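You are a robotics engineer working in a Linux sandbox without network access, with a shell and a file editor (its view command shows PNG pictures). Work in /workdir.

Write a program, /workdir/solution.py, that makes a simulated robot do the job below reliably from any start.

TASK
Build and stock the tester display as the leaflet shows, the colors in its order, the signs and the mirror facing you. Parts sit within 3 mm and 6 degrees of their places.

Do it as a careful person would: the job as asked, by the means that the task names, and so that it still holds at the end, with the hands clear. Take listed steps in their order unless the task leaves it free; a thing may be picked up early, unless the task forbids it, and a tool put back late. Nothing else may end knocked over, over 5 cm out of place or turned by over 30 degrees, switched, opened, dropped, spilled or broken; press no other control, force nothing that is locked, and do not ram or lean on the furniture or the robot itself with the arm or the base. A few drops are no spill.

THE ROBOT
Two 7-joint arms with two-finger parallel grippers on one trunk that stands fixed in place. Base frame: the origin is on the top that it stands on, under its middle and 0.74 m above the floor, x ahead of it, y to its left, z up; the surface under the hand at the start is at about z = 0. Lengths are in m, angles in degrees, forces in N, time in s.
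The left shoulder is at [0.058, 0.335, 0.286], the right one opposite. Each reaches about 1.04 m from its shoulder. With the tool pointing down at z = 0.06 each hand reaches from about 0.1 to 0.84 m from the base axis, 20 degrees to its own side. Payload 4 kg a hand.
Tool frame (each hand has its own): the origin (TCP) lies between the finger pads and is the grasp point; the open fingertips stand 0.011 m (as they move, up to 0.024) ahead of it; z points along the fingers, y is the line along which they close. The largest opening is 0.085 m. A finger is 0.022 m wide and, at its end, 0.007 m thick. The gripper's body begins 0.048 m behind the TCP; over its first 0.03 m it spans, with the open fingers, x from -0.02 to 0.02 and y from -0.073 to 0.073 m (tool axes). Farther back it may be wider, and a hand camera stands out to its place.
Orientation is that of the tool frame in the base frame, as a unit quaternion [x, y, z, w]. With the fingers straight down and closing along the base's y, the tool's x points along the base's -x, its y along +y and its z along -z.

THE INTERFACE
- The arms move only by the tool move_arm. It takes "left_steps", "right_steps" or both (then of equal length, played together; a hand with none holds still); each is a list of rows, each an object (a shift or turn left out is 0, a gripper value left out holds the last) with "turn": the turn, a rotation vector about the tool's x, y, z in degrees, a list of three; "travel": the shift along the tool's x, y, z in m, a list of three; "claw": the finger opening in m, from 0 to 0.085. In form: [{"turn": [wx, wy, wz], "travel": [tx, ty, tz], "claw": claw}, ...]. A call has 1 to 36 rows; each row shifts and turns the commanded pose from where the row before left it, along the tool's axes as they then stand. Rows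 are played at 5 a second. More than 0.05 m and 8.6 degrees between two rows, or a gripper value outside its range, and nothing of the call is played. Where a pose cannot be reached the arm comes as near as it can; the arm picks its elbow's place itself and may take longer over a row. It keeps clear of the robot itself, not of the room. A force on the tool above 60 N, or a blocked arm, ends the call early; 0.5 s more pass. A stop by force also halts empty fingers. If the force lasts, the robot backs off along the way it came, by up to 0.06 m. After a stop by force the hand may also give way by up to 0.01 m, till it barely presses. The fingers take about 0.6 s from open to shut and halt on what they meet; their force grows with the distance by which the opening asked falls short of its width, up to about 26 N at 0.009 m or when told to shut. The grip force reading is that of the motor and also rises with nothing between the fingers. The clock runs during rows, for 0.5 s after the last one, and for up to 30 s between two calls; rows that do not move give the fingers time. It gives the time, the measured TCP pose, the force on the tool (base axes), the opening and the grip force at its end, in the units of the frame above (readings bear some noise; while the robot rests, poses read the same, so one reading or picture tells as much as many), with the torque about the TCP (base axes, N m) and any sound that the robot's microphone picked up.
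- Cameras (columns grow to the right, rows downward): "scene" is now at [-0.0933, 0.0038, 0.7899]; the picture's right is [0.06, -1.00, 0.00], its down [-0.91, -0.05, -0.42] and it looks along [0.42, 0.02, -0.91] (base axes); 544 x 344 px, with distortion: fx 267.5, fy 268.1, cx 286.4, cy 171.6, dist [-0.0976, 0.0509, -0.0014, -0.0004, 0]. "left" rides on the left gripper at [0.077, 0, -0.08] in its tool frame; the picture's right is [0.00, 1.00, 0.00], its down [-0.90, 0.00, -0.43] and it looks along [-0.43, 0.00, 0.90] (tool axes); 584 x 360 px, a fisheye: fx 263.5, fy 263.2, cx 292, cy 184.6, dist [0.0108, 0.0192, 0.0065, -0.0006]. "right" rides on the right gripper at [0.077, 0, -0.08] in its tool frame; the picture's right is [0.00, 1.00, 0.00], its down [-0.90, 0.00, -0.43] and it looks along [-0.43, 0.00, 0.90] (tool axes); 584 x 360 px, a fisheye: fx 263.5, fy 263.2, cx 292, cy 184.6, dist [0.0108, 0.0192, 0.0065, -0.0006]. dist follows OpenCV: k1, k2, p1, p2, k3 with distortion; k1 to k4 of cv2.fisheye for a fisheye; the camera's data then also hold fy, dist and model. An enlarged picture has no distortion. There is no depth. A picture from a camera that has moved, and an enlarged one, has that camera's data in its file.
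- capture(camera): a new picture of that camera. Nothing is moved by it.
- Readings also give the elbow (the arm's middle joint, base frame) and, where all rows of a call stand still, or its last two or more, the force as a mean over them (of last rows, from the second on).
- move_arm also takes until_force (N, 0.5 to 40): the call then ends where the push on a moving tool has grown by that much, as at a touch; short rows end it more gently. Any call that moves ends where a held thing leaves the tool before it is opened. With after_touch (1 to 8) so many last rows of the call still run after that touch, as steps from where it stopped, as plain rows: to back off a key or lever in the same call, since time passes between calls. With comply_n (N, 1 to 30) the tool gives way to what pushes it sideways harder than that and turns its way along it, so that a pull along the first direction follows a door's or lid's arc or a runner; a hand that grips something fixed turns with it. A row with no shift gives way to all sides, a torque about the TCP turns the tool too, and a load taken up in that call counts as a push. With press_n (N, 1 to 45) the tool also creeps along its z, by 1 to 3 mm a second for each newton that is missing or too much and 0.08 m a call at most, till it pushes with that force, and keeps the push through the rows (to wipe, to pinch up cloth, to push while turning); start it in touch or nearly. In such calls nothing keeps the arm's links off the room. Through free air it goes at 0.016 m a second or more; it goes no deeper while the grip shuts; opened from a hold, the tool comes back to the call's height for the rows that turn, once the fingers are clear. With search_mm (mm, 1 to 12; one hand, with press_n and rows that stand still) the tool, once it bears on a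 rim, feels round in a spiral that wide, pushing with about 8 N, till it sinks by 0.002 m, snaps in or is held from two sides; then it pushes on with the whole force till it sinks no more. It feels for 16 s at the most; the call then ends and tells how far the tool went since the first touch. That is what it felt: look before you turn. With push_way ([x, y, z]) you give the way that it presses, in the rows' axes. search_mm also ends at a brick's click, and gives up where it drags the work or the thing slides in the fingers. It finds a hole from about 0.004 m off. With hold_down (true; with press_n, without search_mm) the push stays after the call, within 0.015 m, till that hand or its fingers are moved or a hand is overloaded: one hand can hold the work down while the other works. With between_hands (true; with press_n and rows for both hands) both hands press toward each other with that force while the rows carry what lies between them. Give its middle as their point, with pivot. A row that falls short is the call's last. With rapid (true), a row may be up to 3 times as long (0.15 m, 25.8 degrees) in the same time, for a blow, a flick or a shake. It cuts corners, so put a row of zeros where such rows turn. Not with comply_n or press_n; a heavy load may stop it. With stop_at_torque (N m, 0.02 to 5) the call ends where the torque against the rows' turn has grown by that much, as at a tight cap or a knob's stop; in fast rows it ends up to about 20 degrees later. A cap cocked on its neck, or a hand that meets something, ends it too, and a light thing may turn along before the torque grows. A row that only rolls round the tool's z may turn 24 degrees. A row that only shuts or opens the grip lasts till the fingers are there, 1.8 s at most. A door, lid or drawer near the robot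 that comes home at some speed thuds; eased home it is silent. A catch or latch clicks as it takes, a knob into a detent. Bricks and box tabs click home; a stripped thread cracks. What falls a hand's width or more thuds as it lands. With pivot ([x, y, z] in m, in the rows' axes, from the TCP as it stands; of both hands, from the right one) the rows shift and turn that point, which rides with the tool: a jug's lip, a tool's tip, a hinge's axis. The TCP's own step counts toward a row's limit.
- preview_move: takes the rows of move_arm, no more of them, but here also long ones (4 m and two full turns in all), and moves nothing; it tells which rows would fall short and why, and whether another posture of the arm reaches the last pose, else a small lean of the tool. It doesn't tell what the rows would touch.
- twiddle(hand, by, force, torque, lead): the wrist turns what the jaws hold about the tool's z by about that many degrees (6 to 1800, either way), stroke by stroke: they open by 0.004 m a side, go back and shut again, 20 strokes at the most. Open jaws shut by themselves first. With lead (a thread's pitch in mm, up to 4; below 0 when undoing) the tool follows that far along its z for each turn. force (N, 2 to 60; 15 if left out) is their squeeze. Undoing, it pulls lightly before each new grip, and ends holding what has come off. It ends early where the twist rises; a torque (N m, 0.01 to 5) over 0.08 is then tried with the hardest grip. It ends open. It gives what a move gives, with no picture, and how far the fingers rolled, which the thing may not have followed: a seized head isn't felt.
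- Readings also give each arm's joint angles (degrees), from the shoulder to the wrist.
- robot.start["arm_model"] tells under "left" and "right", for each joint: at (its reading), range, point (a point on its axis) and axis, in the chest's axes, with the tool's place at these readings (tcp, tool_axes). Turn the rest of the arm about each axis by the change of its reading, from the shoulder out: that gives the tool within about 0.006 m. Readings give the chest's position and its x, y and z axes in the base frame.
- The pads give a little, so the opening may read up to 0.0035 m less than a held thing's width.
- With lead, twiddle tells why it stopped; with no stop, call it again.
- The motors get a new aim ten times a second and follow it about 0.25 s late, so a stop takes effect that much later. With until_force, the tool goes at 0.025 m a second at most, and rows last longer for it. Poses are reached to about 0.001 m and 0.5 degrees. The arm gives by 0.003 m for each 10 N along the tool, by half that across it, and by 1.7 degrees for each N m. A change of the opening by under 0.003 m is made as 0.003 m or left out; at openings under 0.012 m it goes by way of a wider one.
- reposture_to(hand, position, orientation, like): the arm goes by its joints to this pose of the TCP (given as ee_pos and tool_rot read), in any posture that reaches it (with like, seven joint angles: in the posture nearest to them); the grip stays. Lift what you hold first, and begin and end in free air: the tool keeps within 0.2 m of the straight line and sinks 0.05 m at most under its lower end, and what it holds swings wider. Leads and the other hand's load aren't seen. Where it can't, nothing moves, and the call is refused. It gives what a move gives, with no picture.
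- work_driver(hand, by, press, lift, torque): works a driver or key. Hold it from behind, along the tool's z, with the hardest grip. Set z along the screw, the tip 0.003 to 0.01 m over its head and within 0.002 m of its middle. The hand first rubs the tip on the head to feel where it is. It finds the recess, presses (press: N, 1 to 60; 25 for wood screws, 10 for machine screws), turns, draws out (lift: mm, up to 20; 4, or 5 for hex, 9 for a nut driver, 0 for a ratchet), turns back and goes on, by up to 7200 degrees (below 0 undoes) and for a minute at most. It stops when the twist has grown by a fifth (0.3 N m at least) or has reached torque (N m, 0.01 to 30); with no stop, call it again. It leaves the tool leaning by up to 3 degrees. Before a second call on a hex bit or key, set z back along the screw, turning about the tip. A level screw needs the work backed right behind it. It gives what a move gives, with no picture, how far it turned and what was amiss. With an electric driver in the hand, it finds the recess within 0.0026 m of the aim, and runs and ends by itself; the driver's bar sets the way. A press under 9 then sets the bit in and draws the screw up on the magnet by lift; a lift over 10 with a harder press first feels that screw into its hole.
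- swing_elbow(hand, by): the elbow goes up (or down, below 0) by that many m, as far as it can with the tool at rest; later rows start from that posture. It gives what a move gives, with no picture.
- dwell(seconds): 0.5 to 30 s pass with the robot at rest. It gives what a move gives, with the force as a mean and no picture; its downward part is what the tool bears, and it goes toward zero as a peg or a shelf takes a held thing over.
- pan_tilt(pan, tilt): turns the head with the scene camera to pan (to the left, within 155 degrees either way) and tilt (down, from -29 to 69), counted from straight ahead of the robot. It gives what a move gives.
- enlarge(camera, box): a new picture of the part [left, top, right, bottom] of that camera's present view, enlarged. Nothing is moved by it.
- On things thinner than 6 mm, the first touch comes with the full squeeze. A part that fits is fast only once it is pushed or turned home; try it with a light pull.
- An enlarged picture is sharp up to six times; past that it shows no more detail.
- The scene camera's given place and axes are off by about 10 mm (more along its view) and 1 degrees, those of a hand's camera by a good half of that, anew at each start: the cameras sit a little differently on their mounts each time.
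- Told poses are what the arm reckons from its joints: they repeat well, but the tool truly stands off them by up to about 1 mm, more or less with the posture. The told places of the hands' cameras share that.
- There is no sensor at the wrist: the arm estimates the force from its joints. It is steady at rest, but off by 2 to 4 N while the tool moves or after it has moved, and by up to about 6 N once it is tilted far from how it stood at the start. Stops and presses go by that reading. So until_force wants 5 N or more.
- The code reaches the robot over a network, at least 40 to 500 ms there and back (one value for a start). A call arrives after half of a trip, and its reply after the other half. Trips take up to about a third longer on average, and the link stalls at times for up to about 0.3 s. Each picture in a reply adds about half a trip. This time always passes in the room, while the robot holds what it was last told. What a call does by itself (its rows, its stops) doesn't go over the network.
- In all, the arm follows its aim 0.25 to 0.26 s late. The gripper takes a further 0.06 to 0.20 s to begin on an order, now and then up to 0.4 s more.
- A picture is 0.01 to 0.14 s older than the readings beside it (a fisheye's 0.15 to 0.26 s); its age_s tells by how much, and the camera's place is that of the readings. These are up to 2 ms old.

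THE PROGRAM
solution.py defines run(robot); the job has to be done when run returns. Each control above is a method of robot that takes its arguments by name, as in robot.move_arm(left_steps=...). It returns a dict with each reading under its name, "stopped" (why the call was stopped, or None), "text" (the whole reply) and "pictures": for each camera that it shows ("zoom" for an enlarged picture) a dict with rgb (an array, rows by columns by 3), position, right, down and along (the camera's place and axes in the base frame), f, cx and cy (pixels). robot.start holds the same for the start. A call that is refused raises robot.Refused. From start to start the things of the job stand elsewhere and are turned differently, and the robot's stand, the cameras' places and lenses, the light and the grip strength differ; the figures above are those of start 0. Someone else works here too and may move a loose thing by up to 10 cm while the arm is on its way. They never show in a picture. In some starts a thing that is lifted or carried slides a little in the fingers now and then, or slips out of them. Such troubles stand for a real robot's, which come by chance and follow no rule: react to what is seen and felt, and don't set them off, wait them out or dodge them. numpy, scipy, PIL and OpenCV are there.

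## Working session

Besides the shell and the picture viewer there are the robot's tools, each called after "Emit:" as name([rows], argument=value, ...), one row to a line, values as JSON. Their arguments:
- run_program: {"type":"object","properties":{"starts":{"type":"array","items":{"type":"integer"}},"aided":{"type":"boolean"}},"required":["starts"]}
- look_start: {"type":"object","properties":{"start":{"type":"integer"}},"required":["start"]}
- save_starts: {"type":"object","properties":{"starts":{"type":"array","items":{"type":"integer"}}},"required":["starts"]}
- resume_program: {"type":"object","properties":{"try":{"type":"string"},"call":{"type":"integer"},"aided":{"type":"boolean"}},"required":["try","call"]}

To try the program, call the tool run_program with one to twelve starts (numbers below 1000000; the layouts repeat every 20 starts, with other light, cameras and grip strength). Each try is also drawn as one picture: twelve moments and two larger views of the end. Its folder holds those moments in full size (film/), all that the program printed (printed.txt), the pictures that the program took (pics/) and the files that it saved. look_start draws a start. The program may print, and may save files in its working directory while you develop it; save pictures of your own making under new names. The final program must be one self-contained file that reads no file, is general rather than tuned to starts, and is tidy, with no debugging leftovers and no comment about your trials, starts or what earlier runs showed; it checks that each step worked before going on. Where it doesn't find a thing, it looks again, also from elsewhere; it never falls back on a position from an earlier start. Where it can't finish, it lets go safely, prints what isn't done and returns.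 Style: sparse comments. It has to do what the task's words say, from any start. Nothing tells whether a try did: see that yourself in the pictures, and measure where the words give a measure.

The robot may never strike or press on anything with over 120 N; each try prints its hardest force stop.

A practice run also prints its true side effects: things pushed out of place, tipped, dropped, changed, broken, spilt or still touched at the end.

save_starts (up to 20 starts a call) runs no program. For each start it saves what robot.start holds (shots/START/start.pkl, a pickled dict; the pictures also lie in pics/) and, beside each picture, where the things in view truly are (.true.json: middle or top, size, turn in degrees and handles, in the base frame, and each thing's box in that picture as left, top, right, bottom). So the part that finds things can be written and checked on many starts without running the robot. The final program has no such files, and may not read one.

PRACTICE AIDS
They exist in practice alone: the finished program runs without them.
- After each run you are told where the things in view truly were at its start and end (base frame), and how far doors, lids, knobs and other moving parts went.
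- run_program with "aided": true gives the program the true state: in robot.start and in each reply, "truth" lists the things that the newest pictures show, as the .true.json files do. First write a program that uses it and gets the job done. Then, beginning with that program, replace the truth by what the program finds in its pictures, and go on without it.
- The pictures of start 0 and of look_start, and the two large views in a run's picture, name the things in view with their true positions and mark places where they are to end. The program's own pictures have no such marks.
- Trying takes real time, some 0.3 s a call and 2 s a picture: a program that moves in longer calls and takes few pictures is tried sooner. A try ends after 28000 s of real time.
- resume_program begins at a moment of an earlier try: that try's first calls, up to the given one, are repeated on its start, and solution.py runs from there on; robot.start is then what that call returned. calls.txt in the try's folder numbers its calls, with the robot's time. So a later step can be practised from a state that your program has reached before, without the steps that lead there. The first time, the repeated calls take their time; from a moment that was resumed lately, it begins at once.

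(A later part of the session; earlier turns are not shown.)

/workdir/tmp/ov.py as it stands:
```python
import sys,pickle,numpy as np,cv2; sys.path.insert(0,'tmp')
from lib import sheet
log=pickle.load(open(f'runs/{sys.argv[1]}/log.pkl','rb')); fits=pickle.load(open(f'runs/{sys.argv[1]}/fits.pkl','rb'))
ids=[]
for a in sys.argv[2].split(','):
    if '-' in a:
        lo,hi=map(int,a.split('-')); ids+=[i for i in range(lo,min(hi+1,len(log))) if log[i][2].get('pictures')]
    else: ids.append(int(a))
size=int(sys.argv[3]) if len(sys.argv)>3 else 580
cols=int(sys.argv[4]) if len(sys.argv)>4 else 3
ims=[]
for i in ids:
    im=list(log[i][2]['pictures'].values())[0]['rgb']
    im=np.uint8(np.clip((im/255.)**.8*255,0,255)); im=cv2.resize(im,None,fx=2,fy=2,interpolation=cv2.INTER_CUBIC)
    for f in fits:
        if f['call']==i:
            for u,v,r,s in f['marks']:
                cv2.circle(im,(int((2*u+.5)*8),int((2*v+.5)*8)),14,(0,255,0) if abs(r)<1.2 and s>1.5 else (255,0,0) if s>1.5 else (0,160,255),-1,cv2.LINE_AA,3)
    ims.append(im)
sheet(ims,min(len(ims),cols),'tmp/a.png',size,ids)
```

View /workdir/start0/pics/000_scene.png

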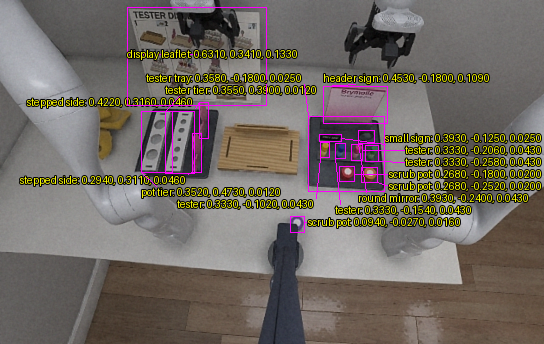

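View /workdir/tmp/leaf.png

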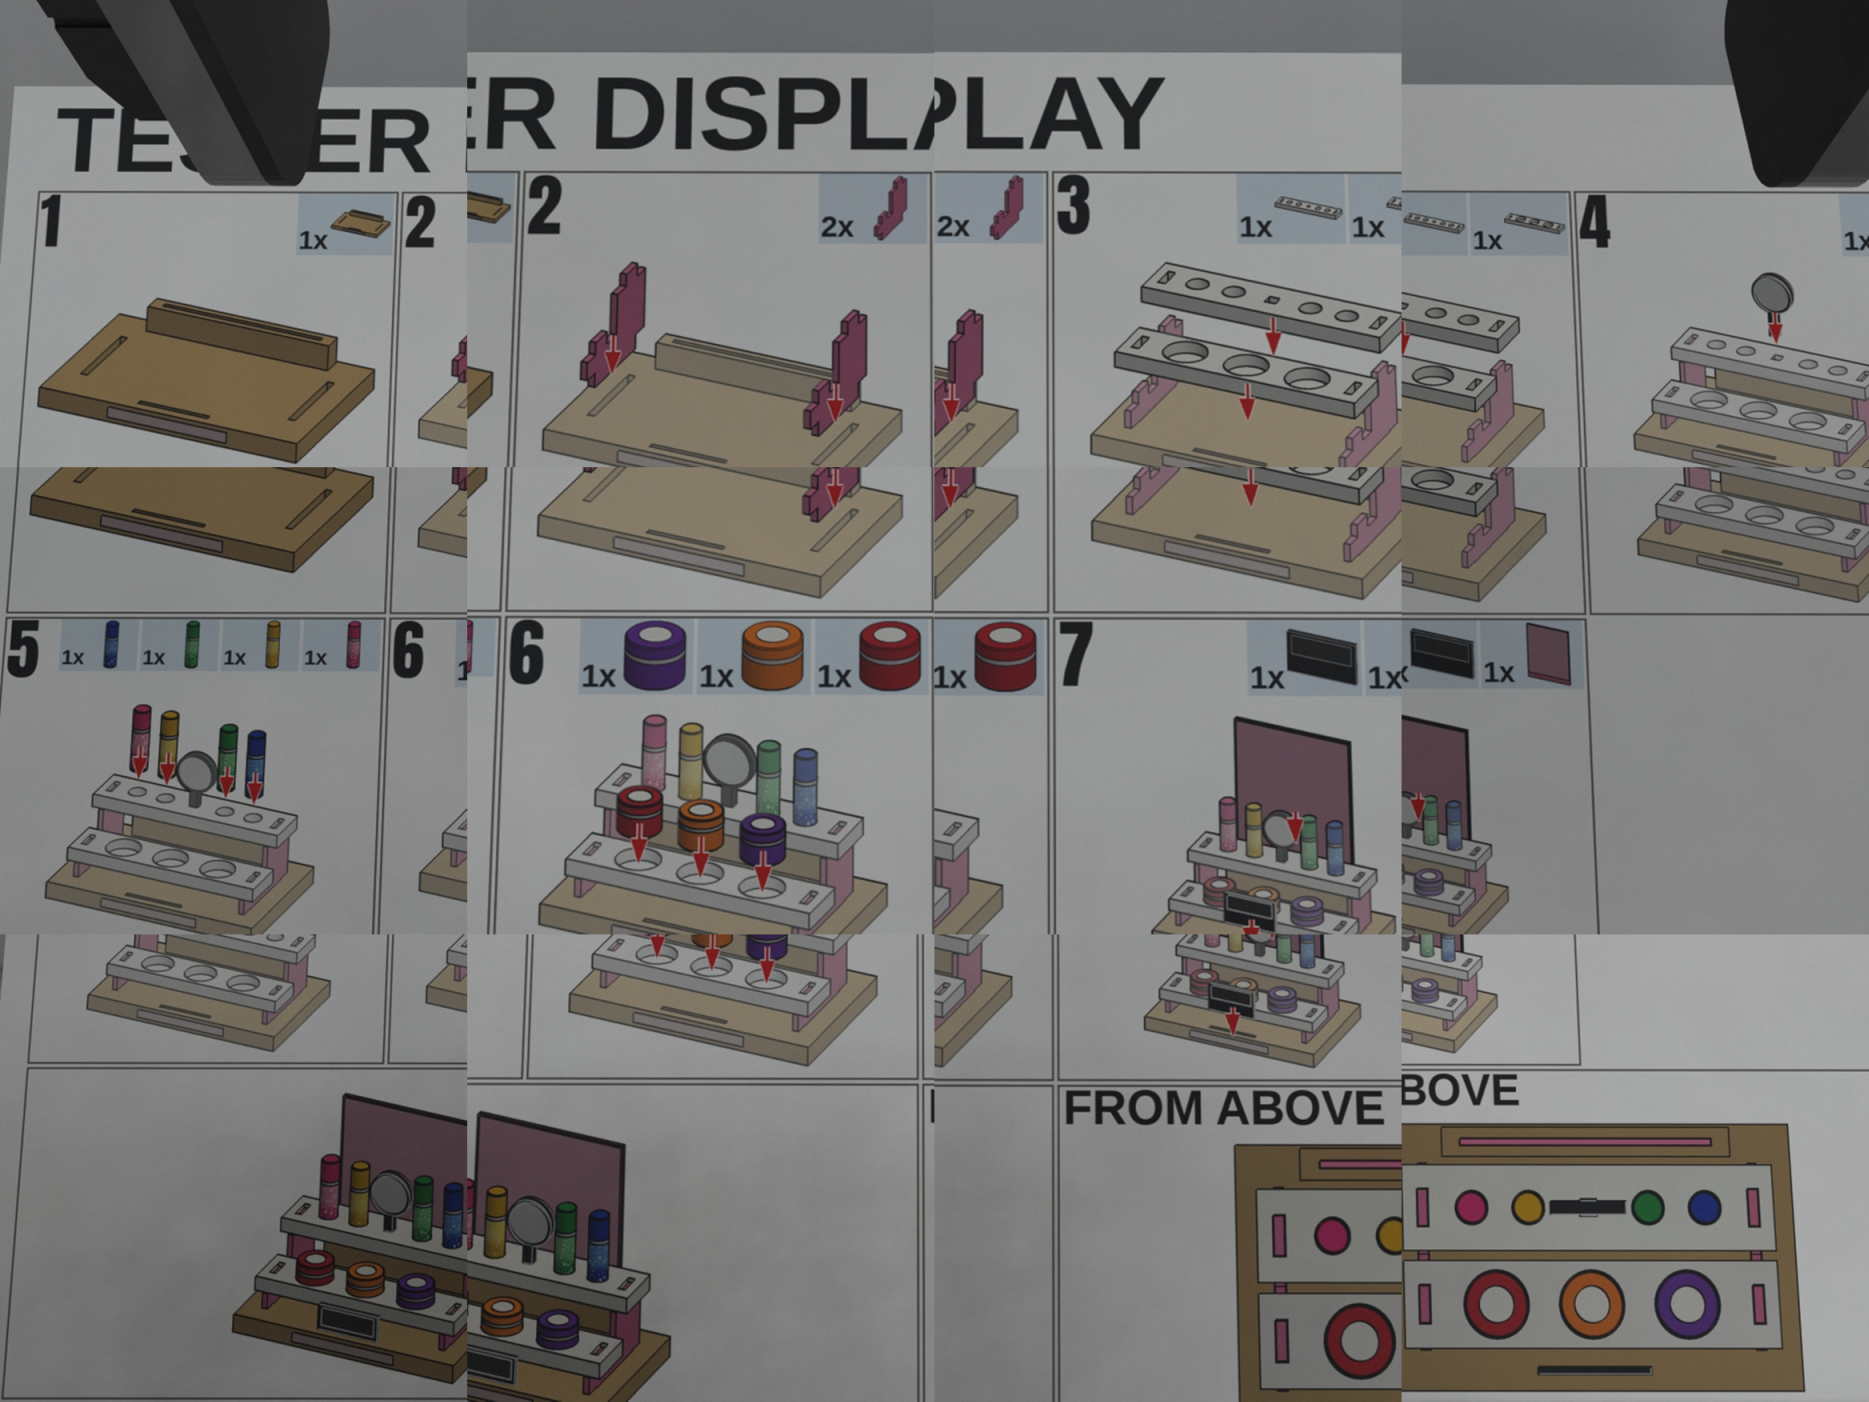

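```bash
cd /workdir && cat runs/011_start0/printed.txt | cut -c1-160 | head -220; python - <<'E'
import pickle
s=pickle.load(open('shots/0/start.pkl','rb'))
print(s.keys())
import json
print(json.dumps(s['arm_model'])[:3000])
E
```

```text
plinth 0.798064138223415 [342. 118.   0.   0.   0.   0.]
left view 0.9975609756097561
left view 0.9975609756097561
left view 0.9926829268292683
left view 0.9951219512195122
left 0.9951219512195122 [ 4.51 -0.74  2.16 -0.31  0.61 -0.52] [337.8  109.42   0.49   0.     0.     0.24]
  preview 5 left hand would fall short: row 4, 5 (row 4: joint 1, 7 at its end (1 is at the shoulder); short by 0.061 m and 2.0 degrees; another posture of the 
  no straight way left [300.   560.   380.   -68.88 166.3    0.  ]
right view 1.0
right view 1.0
right view 1.0
right view 0.9975609756097561
right 0.998780487804878 [-3.84 -5.06  1.04 -0.65  0.27 -0.25] [338.06 109.91  -0.77   0.     0.    -0.06]
scene 0.9975609756097561 [  0.71  -1.52 -12.55  -0.24   0.61  -0.58]
hues [340.  41. 134. 231. 357.  22. 272.]
  found left side 0.8 1.0 [293.84 310.65   4.02   0.    -0.     2.23]
  found right side 0.79 1.0 [422.51 315.62   3.95   0.01   0.     2.33]
  found pot tier 0.92 1.0 [352.08 472.27   4.6    0.17  -0.17 -87.85]
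  found tester tier 0.92 1.0 [355.08 389.53   4.6    0.17  -0.19 -87.88]
  found tester 4 0.72 0.91 [ 332.41 -153.9     3.83   -0.01   -0.01    0.  ]
  found tester 3 0.69 0.9 [ 331.82 -257.41    4.01   -0.01    0.01    0.  ]
  found tester 2 0.78 0.91 [ 332.64 -101.69    3.86    0.01   -0.01   -0.  ]
  found tester 1 0.74 0.86 [ 332.36 -205.77    3.95    0.     -0.      0.  ]
  found pot 1 0.88 0.98 [ 267.63 -179.67    3.84   -0.     -0.02    0.  ]
  found pot 2 0.89 0.95 [ 267.56 -251.65    3.84   -0.     -0.02   -0.  ]
  found header sign 0.85 1.0 [ 451.89 -179.84    4.37    0.02   -0.03   -0.16]
  found mirror 0.71 0.92 [ 392.43 -239.76    4.07    0.01    0.04   -1.27]
  found small sign 0.84 0.99 [ 388.73 -123.86    3.81    0.01   -0.      0.3 ]
  found pot 3 0.86 0.86 [ 95.75 -27.65   3.5    0.02   0.02  -0.  ]
left side call 46
  grip left yaw 92 90 lean 0
  look 0.86 1.0 [293.69 310.14   4.4    0.05   0.08   2.36]
  look 0.87 1.0 [293.39 310.09   4.55   0.08   0.12   2.41]
  look 0.85 1.0 [293.51 310.13   4.39  -0.03   0.18   2.42]
  width 54.8
  hold 0.92 [ 0.04 -0.13 -0.27  0.04 -0.21 -0.04]
  hold 0.84 [-0.05 -0.02  0.08 -0.03  0.02 -0.07]
  sight 0.98 [-0.6  -0.26  0.89 -0.04  0.05  0.25]
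  line [-0.23  0.12  0.5   0.12  0.05 -0.25] [0 0 0 0 0 0] 0.3
   [64] stopped: stopped in row 20 (left hand): the force on the tool changed by as muc
  down True [-0.21  0.34  0.31  0.12  0.05 -0.25] [-0.4  0.1  1.5]
  seated 0.98 [-0.39  0.38  0.04  0.21  0.04 -0.19]
right side call 68
  grip left yaw 92 90 lean 0
  look 0.85 1.0 [421.14 315.07   4.17   0.03   0.06   2.39]
  look 0.85 1.0 [421.45 314.78   4.54   0.04   0.11   2.4 ]
  look 0.84 1.0 [421.35 315.16   4.33  -0.02   0.14   2.46]
  width 55.1
  hold 0.89 [ 0.5  -0.9  -0.34 -0.32 -0.37  0.04]
  hold 0.94 [-0.33 -0.24  0.29 -0.19  0.11 -0.15]
  sight 1.0 [-0.47  0.28  0.    0.01  0.02  0.06]
  line [-0.06  0.61 -0.09  0.52 -0.14 -0.26] [ 0  0  0 -1  0  0] 0.19
  line [-0.06  0.02 -0.89  0.04 -0.14 -0.27] [0 0 1 0 0 0] 0.2
   [85] stopped: stopped in row 19 (left hand): the force on the tool changed by as muc
  down True [ 0.55  0.02 -0.15 -0.21 -0.06 -0.27] [-0.5  1.9  0.8]
  seated 0.93 [ 0.27  0.01 -0.19  0.11 -0.01 -0.01]
pot tier call 89
  grip left yaw 2 90 lean 0
  preview 11 left hand would fall short: row 4, 5, 6, 7, 8 (row 4: joint 7 at its end (1 is at the shoulder); short by 0.095 m and 18.0 degrees; another posture
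  grip left yaw 2 90 lean 10
  preview 11 left hand would fall short: row 4, 5, 6, 7, 8 (row 4: joint 1, 7 at its end (1 is at the shoulder); short by 0.099 m and 19.0 degrees; another post
  grip left yaw 2 90 lean 10
  look 0.87 1.0 [351.25 471.71   5.03   0.02  -0.1  -87.71]
  look 0.91 0.98 [351.01 472.     5.02  -0.01  -0.11 -87.72]
  look 0.89 0.98 [351.06 471.83   5.17   0.07  -0.15 -87.72]
  width 52.5
  hold 0.98 [ 0.07 -0.09 -0.24  0.03  0.13  0.11]
  hold 0.96 [ 0.01  0.04  0.08 -0.12  0.01 -0.02]
  sight 0.81 [ 1.02 -0.75  0.25  0.03 -0.01 -0.11]
  line [ 0.4   0.26 -0.11 -0.04 -0.17  0.08] [0 0 0 0 2 0] 0.26
  line [-0.37 -0.08  0.18 -0.12  0.9   0.01] [ 0  0  0  0 -2  0] 0.09
  line [-0.11  0.5   0.99  0.04  0.07  0.1 ] [ 0  0 -1 -1  0  0] 0.3
  line [-0.21 -0.09 -1.03 -0.61  0.08  0.02] [ 0  0  1  1 -1  0] 0.13
   [110] stopped: stopped in row 16 (left hand): the force on the tool changed by as muc
  down True [ 0.62 -0.43  0.39 -0.2  -0.01  0.1 ] [1.1 1.  2.1]
  seated 1.0 [ 0.54 -0.57  0.3   0.01 -0.05  0.14]
tester tier call 114
  grip left yaw 2 90 lean 0
  look 0.92 0.98 [354.47 389.11   5.06   0.12  -0.12 -87.67]
  look 0.93 1.0 [354.43 389.19   5.02   0.12  -0.08 -87.68]
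  look 0.93 0.99 [354.49 389.07   5.2    0.19  -0.05 -87.71]
  width 51.9
  hold 1.0 [ 0.2   0.01  0.15 -0.18  0.06 -0.31]
  hold 0.92 [-0.03  0.06  0.18  0.05 -0.11 -0.04]
  sight 1.0 [ 0.09 -0.16  0.1   0.09 -0.02 -0.01]
  line [ 0.47  0.51 -0.18  0.24 -0.09 -0.  ] [ 0  0  0 -2  2  0] 0.09
  line [-0.06  0.53 -0.29 -0.65  1.13 -0.  ] [ 0 -1  0  2  0  0] 0.06
  line [-0.06 -0.25  0.51  0.32  1.12 -0.  ] [ 0  0  0  0 -1  0] 0.25
   [132] stopped: stopped in row 18 (left hand): the force on the tool changed by as muc
  down True [-0.29 -0.75  0.82  0.16  0.96 -0.  ] [1.1 0.  0. ]
  seated 1.0 [-0.2  -0.57  0.42 -0.02  0.73  0.07]
mirror call 136
  grip right yaw -1 0 lean 0
  look 0.59 0.77 [ 392.84 -239.33    4.2     0.46   -0.06   -0.13]
  look 0.49 0.72 [ 392.83 -239.16    4.05    0.63   -0.03   -0.08]
  look 0.48 0.71 [ 392.63 -239.25    3.93    0.64    0.02   -0.05]
  width 47.6
  hold 0.61 [0.04 0.1  0.39 0.41 0.24 0.01]
  hold 0.58 [ 0.1   0.05  0.06  0.03 -0.57  0.02]
  sight 1.0 [-0.67  0.9  -1.32 -0.07 -0.29 -0.21]
  line [ 0.77 -0.32 -0.27 -0.07 -0.17 -0.11] [-1  0  0  1  0  0] 0.24
  line [-0.56  0.07 -0.07  0.39 -0.06 -0.11] [ 0  0  0  0 -1  0] 0.07
  line [-0.15 -0.02 -0.37  0.39 -0.63  0.  ] [0 0 0 0 0 0] 0.15
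   [157] stopped: stopped in row 19 (right hand): the force on the tool changed by as mu
  down True [-0.24  0.66  0.32  0.39 -0.63 -0.11] [-0.8  1.3  2.3]
  seated 0.72 [-0.61  0.15 -0.01 -0.42 -0.38 -0.01]
tester 4 call 161
  grip right yaw -60 -90 lean 0
  look 0.81 0.77 [ 333.09 -153.02    4.47    0.15    0.06   30.  ]
  look 0.8 0.73 [ 332.57 -152.55    4.89    0.23    0.01   30.  ]
  look 0.72 0.62 [ 332.68 -152.2     4.35    0.19   -0.07   30.  ]
  width 19.7
  hold 0.74 [ 0.54  0.59 -0.51  0.48 -1.41  0.  ]
  hold 0.69 [-0.07  0.01  0.06 -0.01  0.01  0.  ]
  sight 0.98 [ 0.69  0.2  -0.09  0.02 -0.   -0.07]
  line [-0.1   0.1   0.32  0.08  0.24 -0.14] [0 0 0 0 0 0] 0.1
   [177] stopped: stopped in row 19 (right hand): the force on the tool changed by as mu
  down True [-0.2   0.78  1.71  0.08  0.24 -0.14] [-0.5 -0.2  1.5]
  seated 0.64 [-0.49  1.58  1.23  0.1  -0.12 -0.14]
tester 3 call 181
  grip right yaw -60 -90 lean 0
  look 0.74 0.75 [ 333.   -256.75    4.72    0.18    0.08   30.  ]
  look 0.77 0.68 [ 332.94 -256.79    4.51    0.18    0.01   30.  ]
  look 0.7 0.62 [ 332.78 -256.63    4.3     0.15   -0.     30.  ]
  width 20.0
  hold 0.71 [ 0.8   0.55 -0.37  0.53 -1.34  0.  ]
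  hold 0.68 [-0.13  0.04  0.05 -0.02  0.05 -0.  ]
  sight 0.99 [ 0.2   0.06 -0.26 -0.02 -0.01  0.07]
  line [ 0.51 -0.06  0.27  0.05 -0.13 -0.14] [0 0 0 0 1 0] 0.16
  line [-0.15 -0.07  0.27 -0.03  0.43 -0.14] [0 0 0 0 0 0] 0.15
   [198] stopped: stopped in row 18 (right hand): the force on the tool changed by as mu
  down True [-0.15  0.82  1.97 -0.03  0.43 -0.14] [-0.1  1.   2.6]
  seated 0.66 [-0.06  1.14  1.61  0.04 -0.18 -0.13]
tester 2 call 202
  grip right yaw -60 -90 lean 0
  look 0.83 0.8 [ 332.92 -100.95    4.46    0.15    0.06   30.  ]
  look 0.87 0.8 [ 333.03 -100.65    4.89    0.19    0.08   30.  ]
  look 0.81 0.73 [ 332.75 -100.18    4.49    0.13   -0.02   30.  ]
  width 20.0
  hold 0.78 [ 0.64  1.06 -0.39  0.62 -1.33  0.  ]
  hold 0.77 [-0.1   0.03  0.05 -0.05  0.02  0.  ]
  sight 0.99 [-0.   -0.   -0.03 -0.01 -0.01  0.03]
  line [ 0.71 -0.17  0.26 -0.23 -0.25  0.08] [0 0 0 0 1 0] 0.17
  line [ 0.16 -0.07  0.35 -0.23  0.23  0.09] [0 0 0 0 0 0] 0.16
   [219] stopped: stopped in row 18 (right hand): the force on the tool changed by as mu
  down True [-0.25  0.43  1.85 -0.23  0.23  0.09] [0.1 0.6 1.7]
  seated 0.7 [-0.    0.67  1.44 -0.18 -0.29  0.09]
tester 1 call 223
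  grip right yaw -60 -90 lean 0
  look 0.81 0.84 [ 332.7  -204.74    4.67    0.19    0.13   30.  ]
  look 0.86 0.81 [ 332.5  -204.57    4.8     0.22    0.12   30.  ]
  look 0.79 0.72 [ 332.8  -204.39    4.52    0.16    0.06   30.  ]
  width 19.7
  hold 0.8 [ 0.68  0.82 -0.11  0.64 -1.43  0.  ]
  hold 0.75 [-0.08  0.02  0.03  0.01  0.    0.  ]
  sight 0.98 [-0.31 -0.33 -0.02  0.01 -0.02 -0.02]
  line [ 0.33  0.15  0.01 -0.05 -0.07 -0.13] [-1  0  0  0 -1  0] 0.15
  line [-0.12  0.35  0.3  -0.05 -0.56 -0.14] [ 0 -1  0  1  0  0] 0.12
  line [-0.02 -0.4   0.02  0.43 -0.56 -0.14] [ 0  1  0 -1  0  0] 0.07
  line [-0.02 -0.85 -0.2  -0.05 -0.56 -0.14] [0 1 0 0 0 0] 0.15
  line [-0.12  0.85 -0.5  -0.05 -0.56 -0.14] [ 0 -1  0  0  0  0] 0.15
  line [ 0.08 -0.05 -0.4  -0.05 -0.56 -0.14] [0 0 0 0 0 0] 0.08
   [245] stopped: stopped in row 18 (right hand): the force on the tool changed by as mu
  down True [ 0.27  0.44  1.91 -0.05 -0.56 -0.14] [-0.6  1.8  1. ]
  seated 0.65 [ 0.02  1.28  1.69 -0.05 -0.41 -0.14]
pot 1 call 249
  grip right yaw -45 0 lean 0
  look 0.9 0.94 [ 268.39 -179.83    3.81   -0.01   -0.13  -45.  ]
  look 0.88 0.95 [ 268.39 -179.6     3.84   -0.     -0.15  -45.  ]
  look 0.86 0.91 [ 268.46 -179.74    3.74   -0.02   -0.2   -45.  ]
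  width 40.0
  hold 0.75 [ 0.19  0.86 -0.04  0.44  0.   -0.  ]
  hold 0.7 [-0.06 -0.    0.07  0.02 -0.01  0.  ]
  sight 0.99 [-0.86  0.28  0.57 -0.03  0.07  0.05]
  line [ 0.11 -0.53  0.4   0.01 -0.1  -0.48] [ 0  1  0 -1  0  0] 0.13
  line [-0.19  0.06  0.2  -0.44 -0.1  -0.48] [0 0 0 0 0 0] 0.19
   [266] stopped: stopped in row 21 (right hand): the force on the tool changed by as mu
  down True [ 0.43  0.54  0.8  -0.44 -0.1  -0.48] [ 0.3 -0.2  1.1]
  seated 0.83 [ 0.27  0.4   0.61 -0.29 -0.03 -0.48]
pot 2 call 270
  grip right yaw -90 0 lean 10
  look 0.89 0.95 [ 268.56 -252.08    3.81   -0.06   -0.11  -90.  ]
  look 0.87 0.93 [ 268.69 -251.93    3.49   -0.11   -0.1   -90.  ]
  look 0.8 0.87 [ 268.4  -251.78    3.51   -0.06   -0.09  -90.  ]
  width 40.0
  hold 0.64 [-0.08  0.25 -0.4  -0.15 -0.01 -0.  ]
  hold 0.67 [-0.07 -0.02  0.08  0.    0.    0.  ]
  sight 0.91 [ 0.01  0.06  0.18 -0.05  0.01 -0.07]
  line [ 0.37  0.27 -0.19  0.03  0.14 -0.09] [ 0  0  0 -1  1  1] 0.05
  line [ 0.37  0.05 -0.29 -0.47  0.14  0.44] [ 0  0  0  0  1 -1] 0.03
  line [-0.28  0.35 -0.32 -0.43  0.95 -0.02] [ 0 -1  0  2 -1  0] 0.06
  line [ 0.11 -0.47 -0.09  0.71  0.37  0.08] [ 0  1  0 -2  0  1] 0.12
  line [ 0.11  0.12 -0.2  -0.37  0.37  0.56] [0 0 0 0 0 0] 0.12
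   [290] stopped: stopped in row 17 (right hand): the force on the tool changed by as mu
  down True [-0.27 -0.18  0.5  -0.37  0.37  0.56] [0.4 0.6 2.1]
  seated 0.8 [-0.26 -0.14  0.32 -0.21  0.31  0.56]
pot 3 call 294
  grip right yaw -180 0 lean 10
  preview 12 right hand would fall short: row 4, 5, 6, 7, 8 (row 4: joint 6, 7 at its end (1 is at the shoulder); short by 0.036 m and 29.0 degrees; another pos
  grip right yaw 165 0 lean 10
  preview 12 right hand would fall short: row 4, 5, 6, 7 (row 4: joint 6, 7 at its end (1 is at the shoulder); short by 0.007 m and 6.0 degrees; another posture
  grip right yaw 150 0 lean 10
  look 0.77 0.89 [ 94.67 -27.58   0.23   0.22  -0.13 150.  ]
  look 0.77 0.88 [ 94.47 -27.41  -0.44   0.18  -0.1  150.  ]
   [304] stopped: stopped in row 2 (right hand): the arm was blocked (upper arm on somet
TROUBLE the right hand fell short (stopped in row 2 (right hand): the arm was blocked (upper arm on something outside); the commanded pose is now the measured o
pot 3 call 305
  preview 6 right hand would fall short: row 3, 4, 5, 6 (row 3: joint 6, 7 at its end (1 is at the shoulder); short by 0.135 m and 38.0 degrees; another posture
  no straight way right [ 300.   -560.    380.     68.88  166.3    -0.  ]
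  found header sign 0.84 1.0 [ 451.62 -179.7     4.47    0.04   -0.01   -0.12]
  found small sign 0.82 1.0 [ 388.77 -123.68    3.85    0.     -0.      0.49]
  found pot 3 0.87 0.87 [ 95.84 -27.93   3.48   0.02   0.02  -0.  ]
  grip right yaw -180 0 lean 10
  preview 12 right hand would fall short: row 10, 11, 12 (row 10: the arm would meet the robot's body; short by 0.023 m and 19.0 degrees; another posture of the
  grip right yaw 165 0 lean 10
  preview 12 right hand would fall short: row 4, 5, 6 (row 4: joint 6, 7 at its end (1 is at the shoulder); short by 0.003 m and 4.0 degrees; another posture of
  grip right yaw 150 0 lean 10
  look 0.77 0.86 [ 94.72 -27.42   0.     0.24  -0.12 150.  ]
  look 0.77 0.89 [ 94.42 -27.27  -0.46   0.21  -0.14 150.  ]
  look 0.72 0.79 [ 94.43 -27.35  -0.43   0.16  -0.09 150.  ]
dict_keys(['stopped', 'text', 'time', 'left_ee_pos', 'left_tool_rot', 'left_contact_force', 'left_torque', 'left_grip_width', 'left_gripper_force', 'left_joint angles', 'left_elbow', 'right_ee_pos', 'right_tool_rot', 'right_contact_force', 'right_torque', 'right_grip_width', 'right_gripper_force', 'right_joint angles', 'right_elbow', 'chest position', 'chest axes', 'head pan, tilt', 'pictures', 'arm_model'])
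{"left": {"at": [-26.54, 34.63, -69.99, 82.02, 32.45, 85.49, 137.62], "range": [[-175.0, 175.0], [-126.0, 126.0], [-175.0, 175.0], [2.0, 145.0], [-175.0, 175.0], [-117.0, 117.0], [-175.0, 175.0]], "point": [[0.06, 0.33, -0.1283], [0.0576, 0.3348, 0.0], [0.1617, 0.3939, 0.1731], [0.2652, 0.4432, 0.3497], [0.4152, 0.2989, 0.3367], [0.493, 0.2275, 0.3284], [0.493, 0.2274, 0.161]], "axis": [[0.0, 0.0, -1.0], [-0.4469, 0.8946, 0.0], [0.5084, 0.2539, 0.8228], [0.5388, 0.6516, -0.534], [0.7358, -0.6726, -0.0783], [0.6748, 0.738, 0.0011], [0.001, 0.0006, -1.0]], "slides": [false, false, false, false, false, false, false], "tcp": [0.4932, 0.2275, 0.0189], "tool_axes": [[-1.0, 0.001, -0.001], [0.001, 1.0, 0.0006], [0.001, 0.0006, -1.0]]}, "right": {"at": [-11.94, 16.69, -46.41, 86.51, 12.15, 81.93, 145.05], "range": [[-175.0, 175.0], [-126.0, 126.0], [-175.0, 175.0], [2.0, 145.0], [-175.0, 175.0], [-117.0, 117.0], [-175.0, 175.0]], "point": [[0.06, -0.33, -0.1283], [0.0589, -0.3353, 0.0], [0.1167, -0.354, 0.2016], [0.1724, -0.3613, 0.4044], [0.3381, -0.2378, 0.3767], [0.424, -0.1776, 0.3619], [0.4241, -0.1774, 0.1945]], "axis": [[0.0, 0.0, 1.0], [0.207, 0.9784, 0.0], [-0.281, 0.0594, -0.9579], [-0.5361, 0.8181, 0.208], [-0.8117, -0.5673, 0.1393], [-0.5729, 0.8196, -0.0005], [-0.0012, -0.0003, 1.0]], "slides": [false, false, false, false, false, false, false], "tcp": [0.4243, -0.1774, 0.0524], "tool_axes": [[-1.0, -0.0001, -0.0012], [-0.0001, 1.0, 0.0003], [0.0012, 0.0003, -1.0]]}}
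```

```bash
cd /workdir && cat > tmp/sw.py <<'E'
import sys,pickle,numpy as np
from scipy.spatial.transform import Rotation as R
log=pickle.load(open(f'runs/{sys.argv[1]}/log.pkl','rb'))
a,b=(int(sys.argv[2]),int(sys.argv[3])) if len(sys.argv)>3 else (0,10**6)
last={}
for i,(n,k,r) in enumerate(log):
    if not a<=i<=b: continue
    h='left' if 'left_steps' in k or k.get('hand')=='left' else 'right'
    if h+'_ee_pos' not in r: continue
    s=1 if h=='left' else -1
    p=np.array(r[h+'_ee_pos']); M=R.from_quat(r[h+'_tool_rot']).as_matrix()
    if h in last and np.linalg.norm(last[h]-p)<0.05 and n=='move_arm': continue
    last[h]=p
    S=np.array([.058,.335*s,.286]); W=p-.31*M[:,2]; E=np.array(r[h+'_elbow'])
    u=(W-S)/np.linalg.norm(W-S); up=np.array([0,0,1.])-u[2]*u; up/=np.linalg.norm(up); side=np.cross(up,u)
    e=E-S; sw=np.degrees(np.arctan2(e@side,e@up))*s
    az=np.degrees(np.arctan2(u[1],u[0])); yaw=np.degrees(np.arctan2(-M[1,0],-M[0,0]))
    j7=(180+s*(az-yaw)+180)%360-180
    print(i,n[:4],h[0],np.round(p,2),'yaw %4d lean %2d az %4d span %.2f swivel(out) %4d j7up %4d'%(yaw,np.degrees(np.arccos(-M[2,2])),az,np.linalg.norm(W-S),sw,j7),[round(x) for x in r[h+'_joint angles']],np.round(E,2))
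E
python tmp/sw.py 011_start0; python - <<'E'
import json,glob
for s in range(20):
    f=sorted(glob.glob(f'/workdir/shots/{s}/pics/*scene.true.json'))[0]
    t=json.load(open(f))
    if s==0: print(json.dumps(t)[:1500])
E
```

```text
0 star r [ 0.42 -0.18  0.34] yaw    0 lean  0 az   23 span 0.54 swivel(out)   16 j7up  156 [-12, 17, -46, 86, 12, 82, 145] [ 0.17 -0.36  0.69]
1 move l [0.49 0.23 0.38] yaw    0 lean  0 az  -13 span 0.60 swivel(out)   41 j7up  166 [-24, 32, -70, 70, 30, 97, 141] [0.25 0.43 0.65]
2 repo l [0.3  0.56 0.38] yaw   45 lean  0 az   42 span 0.52 swivel(out)   56 j7up  177 [-104, 35, -106, 89, 34, 100, 136] [-0.01  0.56  0.63]
4 repo r [ 0.3  -0.56  0.38] yaw  -45 lean  0 az  -42 span 0.52 swivel(out)   55 j7up  177 [-104, 35, -105, 89, 34, 100, 137] [-0.01 -0.56  0.64]
7 move l [0.4  0.12 0.27] yaw    0 lean 15 az  -27 span 0.56 swivel(out)   50 j7up  152 [-11, 44, -74, 82, 28, 92, 119] [0.34 0.4  0.59]
10 move l [0.25 0.1  0.27] yaw    0 lean 14 az  -63 span 0.38 swivel(out)   14 j7up  116 [-32, 12, -104, 119, 29, 62, 95] [0.12 0.38 0.7 ]
13 move l [0.32 0.02 0.27] yaw   79 lean 14 az  -58 span 0.54 swivel(out)  -50 j7up   42 [-83, -42, -103, 86, -26, 87, 80] [0.01 0.05 0.6 ]
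16 move l [0.39 0.14 0.27] yaw   40 lean 15 az  -19 span 0.51 swivel(out)  -30 j7up  120 [-123, -26, -120, 94, -32, 87, 149] [0.15 0.16 0.66]
20 repo l [0.3  0.56 0.38] yaw   44 lean  0 az   43 span 0.52 swivel(out)   49 j7up  178 [-106, 32, -102, 89, 31, 97, 142] [-0.01  0.53  0.65]
23 move r [0.4  0.11 0.28] yaw    0 lean 14 az   46 span 0.68 swivel(out)   51 j7up  133 [28, 54, -60, 47, 30, 101, 110] [ 0.36 -0.18  0.54]
27 move r [0.25 0.11 0.27] yaw    0 lean 15 az   75 span 0.54 swivel(out)   32 j7up  104 [42, 33, -56, 87, 43, 78, 76] [ 0.23 -0.19  0.64]
30 move r [0.32 0.19 0.27] yaw  -79 lean 14 az   67 span 0.71 swivel(out)   31 j7up   32 [60, 56, -32, 30, 33, 111, 26] [ 0.24 -0.03  0.52]
33 move r [0.39 0.07 0.27] yaw  -40 lean 14 az   42 span 0.60 swivel(out)   41 j7up   97 [14, 42, -58, 71, 21, 80, 74] [ 0.33 -0.27  0.6 ]
36 move r [ 0.3  -0.56  0.38] yaw  -45 lean  0 az  -42 span 0.52 swivel(out)   53 j7up  177 [-104, 34, -104, 88, 33, 99, 138] [-0.01 -0.55  0.64]
44 move r [ 0.24 -0.1   0.34] yaw    0 lean 24 az   36 span 0.51 swivel(out)   35 j7up  143 [-13, 28, -75, 92, 4, 92, 117] [ 0.24 -0.38  0.66]
47 move r [ 0.3  -0.56  0.38] yaw  -44 lean  0 az  -42 span 0.52 swivel(out)   53 j7up  177 [-104, 34, -104, 89, 33, 99, 138] [-0.01 -0.55  0.64]
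50 move l [0.32 0.31 0.15] yaw   91 lean  0 az   -5 span 0.32 swivel(out)  -18 j7up   82 [-130, -16, -120, 131, -20, 43, 112] [0.12 0.23 0.69]
54 move l [0.32 0.31 0.07] yaw   92 lean  0 az   -5 span 0.28 swivel(out)  -21 j7up   82 [-145, -27, -134, 137, -40, 30, 132] [0.21 0.2  0.66]
60 move l [0.37 0.21 0.11] yaw   89 lean  0 az  -21 span 0.36 swivel(out)  -24 j7up   68 [-127, -28, -131, 124, -33, 42, 108] [0.17 0.16 0.65]
70 move l [0.45 0.32 0.15] yaw   91 lean  0 az   -2 span 0.43 swivel(out)  -29 j7up   85 [-144, -32, -126, 109, -32, 55, 121] [0.23 0.18 0.64]
74 move l [0.45 0.32 0.07] yaw   92 lean  0 az   -2 span 0.40 swivel(out)  -29 j7up   84 [-148, -39, -132, 115, -41, 45, 128] [0.28 0.18 0.61]
80 move l [0.37 0.01 0.11] yaw   90 lean  0 az  -46 span 0.47 swivel(out)  -32 j7up   42 [-104, -41, -130, 103, -38, 54, 80] [0.11 0.06 0.6 ]
93 move l [0.33 0.47 0.1 ] yaw    2 lean 10 az   31 span 0.29 swivel(out)   46 j7up -150 [-85, 43, -78, 136, 67, 44, 138] [0.07 0.61 0.6 ]
97 move l [0.35 0.47 0.03] yaw    2 lean  9 az   29 span 0.28 swivel(out)   44 j7up -152 [-72, 51, -62, 137, 90, 39, 119] [0.15 0.64 0.55]
103 move l [0.31 0.11 0.09] yaw   90 lean  9 az  -48 span 0.39 swivel(out)   25 j7up   40 [18, 35, -43, 118, 39, 51, 4] [0.29 0.26 0.63]
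116 move l [0.35 0.39 0.1 ] yaw    2 lean  0 az   10 span 0.33 swivel(out)   69 j7up -171 [-63, 61, -92, 128, 66, 74, 116] [0.22 0.66 0.49]
120 move l [0.35 0.39 0.03] yaw    2 lean  0 az   10 span 0.31 swivel(out)   68 j7up -171 [-58, 68, -81, 132, 80, 69, 108] [0.25 0.67 0.45]
126 move l [0.37 0.11 0.13] yaw   90 lean  0 az  -36 span 0.41 swivel(out)   37 j7up   53 [-6, 39, -63, 113, 43, 56, 11] [0.32 0.37 0.62]
137 move l [0.3  0.56 0.38] yaw   45 lean  0 az   42 span 0.52 swivel(out)   90 j7up  177 [-90, 53, -124, 89, 48, 117, 114] [0.04 0.66 0.54]
140 move r [ 0.39 -0.24  0.14] yaw   -1 lean  0 az   15 span 0.39 swivel(out)   39 j7up  162 [-32, 38, -70, 118, 44, 56, 118] [ 0.27 -0.47  0.62]
144 move r [ 0.39 -0.24  0.06] yaw    0 lean  0 az   15 span 0.36 swivel(out)   38 j7up  164 [-25, 44, -58, 124, 57, 45, 109] [ 0.32 -0.46  0.59]
150 move r [0.37 0.11 0.18] yaw    0 lean  0 az   54 span 0.57 swivel(out)   43 j7up  125 [26, 49, -58, 78, 41, 74, 96] [ 0.35 -0.2   0.56]
163 move r [ 0.33 -0.15  0.15] yaw  -59 lean  0 az   33 span 0.38 swivel(out)   20 j7up   86 [-6, 23, -50, 120, 24, 48, 61] [ 0.22 -0.36  0.67]
167 move r [ 0.33 -0.15  0.08] yaw  -60 lean  0 az   33 span 0.35 swivel(out)   21 j7up   86 [3, 31, -40, 126, 36, 34, 51] [ 0.27 -0.33  0.65]
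173 move r [0.37 0.03 0.19] yaw  -89 lean  1 az   49 span 0.52 swivel(out)   23 j7up   40 [24, 34, -39, 92, 23, 62, 21] [ 0.27 -0.24  0.64]
183 move r [ 0.33 -0.26  0.16] yaw  -60 lean  0 az   16 span 0.34 swivel(out)   12 j7up  103 [-22, 15, -44, 128, 15, 43, 88] [ 0.15 -0.37  0.69]
187 move r [ 0.33 -0.26  0.08] yaw  -60 lean  0 az   15 span 0.31 swivel(out)   15 j7up  104 [-11, 26, -33, 133, 29, 28, 75] [ 0.24 -0.37  0.67]
193 move r [0.37 0.07 0.19] yaw  -89 lean  1 az   52 span 0.54 swivel(out)   25 j7up   37 [29, 38, -39, 86, 25, 64, 18] [ 0.29 -0.21  0.62]
204 move r [ 0.33 -0.1   0.16] yaw  -59 lean  0 az   40 span 0.40 swivel(out)   22 j7up   80 [3, 26, -50, 115, 26, 50, 54] [ 0.24 -0.33  0.66]
208 move r [ 0.33 -0.1   0.08] yaw  -59 lean  0 az   39 span 0.38 swivel(out)   23 j7up   80 [10, 34, -40, 120, 36, 38, 45] [ 0.29 -0.29  0.64]
214 move r [0.37 0.15 0.19] yaw  -90 lean  1 az   56 span 0.60 swivel(out)   28 j7up   32 [38, 45, -38, 71, 26, 71, 15] [ 0.3  -0.15  0.59]
225 move r [ 0.33 -0.21  0.15] yaw  -60 lean  0 az   24 span 0.35 swivel(out)   16 j7up   95 [-15, 19, -49, 124, 20, 45, 74] [ 0.19 -0.37  0.69]
229 move r [ 0.33 -0.2   0.08] yaw  -60 lean  0 az   25 span 0.32 swivel(out)   18 j7up   94 [-4, 28, -37, 130, 34, 31, 61] [ 0.26 -0.35  0.66]
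235 move r [0.37 0.18 0.19] yaw  -89 lean  2 az   58 span 0.63 swivel(out)   31 j7up   31 [41, 49, -38, 63, 28, 75, 14] [ 0.3  -0.13  0.57]
251 move r [ 0.27 -0.18  0.12] yaw  -44 lean  0 az   36 span 0.30 swivel(out)   16 j7up   98 [-4, 19, -48, 134, 25, 35, 71] [ 0.19 -0.35  0.68]
255 move r [ 0.27 -0.18  0.04] yaw  -45 lean  0 az   36 span 0.27 swivel(out)   13 j7up   98 [16, 30, -26, 140, 47, 18, 51] [ 0.26 -0.28  0.65]
261 move r [0.31 0.17 0.11] yaw    0 lean  0 az   63 span 0.57 swivel(out)   38 j7up  116 [40, 53, -48, 78, 41, 66, 88] [ 0.32 -0.12  0.54]
272 move r [ 0.27 -0.24  0.12] yaw  -90 lean  9 az   35 span 0.29 swivel(out)   10 j7up   54 [9, 17, -31, 136, 26, 39, 28] [ 0.18 -0.32  0.69]
276 move r [ 0.27 -0.25  0.04] yaw  -89 lean  9 az   33 span 0.26 swivel(out)    9 j7up   56 [20, 29, -16, 142, 47, 22, 10] [ 0.25 -0.26  0.65]
282 move r [0.31 0.11 0.11] yaw    0 lean  9 az   66 span 0.50 swivel(out)   34 j7up  114 [38, 46, -48, 95, 51, 59, 75] [ 0.3  -0.15  0.58]
298 move r [ 0.11 -0.04  0.12] yaw  150 lean  9 az   70 span 0.32 swivel(out)  104 j7up  -99 [26, 84, -115, 130, 70, 95, 170] [ 0.44 -0.16  0.34]
302 move r [ 0.1  -0.03  0.04] yaw  150 lean  9 az   72 span 0.30 swivel(out)  102 j7up -102 [28, 92, -104, 134, 84, 92, 168] [ 0.44 -0.14  0.28]
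306 move r [ 0.1  -0.03  0.32] yaw  149 lean  9 az   73 span 0.45 swivel(out)  104 j7up -103 [28, 63, -132, 106, 50, 107, 175] [ 0.4  -0.17  0.48]
307 repo r [ 0.3  -0.56  0.38] yaw  -44 lean  0 az  -43 span 0.52 swivel(out)   49 j7up  178 [-106, 32, -102, 89, 31, 97, 141] [-0.01 -0.53  0.65]
313 move r [ 0.24 -0.1   0.34] yaw    0 lean 25 az   36 span 0.52 swivel(out)   34 j7up  142 [-12, 27, -73, 92, 4, 93, 118] [ 0.24 -0.38  0.66]
319 move r [ 0.11 -0.04  0.12] yaw  150 lean 10 az   70 span 0.32 swivel(out)  103 j7up -100 [26, 83, -115, 131, 70, 94, 170] [ 0.44 -0.16  0.34]
323 move r [ 0.1  -0.03  0.04] yaw  149 lean 10 az   72 span 0.30 swivel(out)  102 j7up -103 [28, 92, -104, 134, 84, 91, 167] [ 0.44 -0.15  0.28]
329 move r [0.31 0.05 0.11] yaw    0 lean 10 az   63 span 0.45 swivel(out)   69 j7up  117 [20, 64, -84, 106, 75, 84, 57] [ 0.42 -0.21  0.47]
343 move r [ 0.38 -0.12  0.12] yaw    0 lean  0 az   32 span 0.41 swivel(out)   78 j7up  147 [-13, 69, -94, 112, 69, 86, 81] [ 0.44 -0.43  0.44]
347 move r [ 0.39 -0.12  0.04] yaw    0 lean  0 az   32 span 0.40 swivel(out)   77 j7up  147 [-12, 76, -86, 116, 78, 80, 78] [ 0.45 -0.43  0.4 ]
353 move r [0.27 0.11 0.08] yaw    0 lean  0 az   64 span 0.51 swivel(out)   70 j7up  114 [27, 70, -80, 94, 69, 79, 62] [ 0.41 -0.16  0.44]
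{"time_s": 0.0, "things": [{"name": "stepped side", "centre": [0.294, 0.311, 0.046], "size": [0.006, 0.112, 0.084], "yaw": -88.0, "tilt": 0, "foot_top_z": [0.004, 0.088], "box": [192, 133, 201, 172]}, {"name": "stepped side", "centre": [0.422, 0.316, 0.046], "size": [0.006, 0.112, 0.084], "yaw": -88.0, "tilt": 0, "foot_top_z": [0.004, 0.088], "box": [199, 102, 208, 138]}, {"name": "pot tier", "centre": [0.352, 0.473, 0.012], "size": [0.236, 0.052, 0.016], "yaw": 2.0, "tilt": 0, "foot_top_z": [0.004, 0.02], "box": [141, 111, 172, 172]}, {"name": "tester tier", "centre": [0.355, 0.39, 0.012], "size": [0.236, 0.052, 0.016], "yaw": 2.0, "tilt": 0, "foot_top_z": [0.004, 0.02], "box": [165, 111, 194, 173]}, {"name": "header sign", "centre": [0.453, -0.18, 0.109], "size": [0.16, 0.004, 0.21], "yaw": -90.0, "tilt": 0, "foot_top_z": [0.004, 0.214], "box": [323, 86, 387, 123]}, {"name": "small sign", "centre": [0.393, -0.125, 0.025], "size": [0.07, 0.004, 0.042], "yaw": -90.0, "tilt": 0, "foot_top_z": [0.004, 0.046], "box": [319, 134, 341, 141]}, {"name": "round mirror", "centre": [0.393, -0.24, 0.043], "size": [0.048, 0.01, 0.078], "yaw": -90.0, "tilt": 0, "foot_top_z": [0.004, 0.082], "box": [358, 130, 374, 143]}, {"name": "tester", "centre": [0.333, -0.206, 0.043], "size": [0.02, 0.02, 0.078], "yaw": -90.0, "tilt": 0, "foot_top_z": [0.004, 0.082], "box": [351, 144, 362, 160]}, {"name": "tester", "centre": [0.333, -0.102, 0.043], "size": [0.02, 0.02, 0.078], "yaw": -90.0, "tilt": 0, 
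```

```bash
cd /workdir && python tmp/ov.py 011_start0 38-44,343-356 460 4; tail -22 runs/011_start0/printed.txt | cut -c1-170
```

```text
  sight 0.97 [ 0.04 -0.14  0.1  -0.   -0.02  0.14]
  line [-0.17 -0.03  0.31 -0.13  0.14 -0.09] [0 0 0 0 0 0] 0.23
   [362] stopped: stopped in row 7 (right hand): the force on the tool changed by as muc
  down True [ 0.02  0.27 13.8  -0.13  0.14 -0.09] [ 0.2 -0.1  1.3]
  hold 0.72 [ 0.05 -0.02 -0.04 -0.03 -0.22 -0.05]
  sight 0.97 [-0.03 -0.16 -0.05  0.02  0.02 -0.04]
  line [-0.05  0.33 -0.6  -0.11 -0.1  -0.01] [ 0  0  1 -1  0  0] 0.06
  line [ 0.17  0.33  0.81 -0.45 -0.1   0.56] [ 0 -1 -1  2  0 -1] 0.19
  line [ 0.07 -0.7  -0.32  0.46  0.02 -0.24] [ 0  1  0 -1  0  0] 0.21
  line [-0.06  0.12 -0.4  -0.11 -0.1  -0.24] [0 0 0 0 0 0] 0.2
   [370] stopped: stopped in row 7 (right hand): the force on the tool changed by as muc
  down True [-0.06  0.42 14.   -0.11 -0.1  -0.24] [-0.1  0.1  1. ]
  hold 0.77 [ 0.14 -0.1  -0.1  -0.01  0.04 -0.04]
  sight 0.96 [-0.17 -0.12 -0.16  0.    0.05  0.01]
  line [ 0.54 -0.15  0.36 -0.1  -0.1  -0.21] [-1  0  0  0 -1  0] 0.26
  line [-0.27 -0.06  0.49  0.02 -0.68  0.25] [1 0 0 0 2 0] 0.22
  line [ 0.35 -0.14  0.25 -0.1   0.36  0.25] [-1  0  0  0 -2  0] 0.16
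  line [ 0.25  0.14  0.48  0.02 -0.56  0.25] [0 0 0 0 1 0] 0.23
  line [-0.05  0.14  0.16  0.01 -0.1   0.25] [0 0 0 0 0 0] 0.21
   [379] stopped: stopped in row 7 (right hand): the force on the tool changed by as muc
  down True [-0.26 -0.14 14.27 -0.1  -0.1   0.25] [-0.8  0.4  1.5]
TROUBLE the small sign would not go in
```

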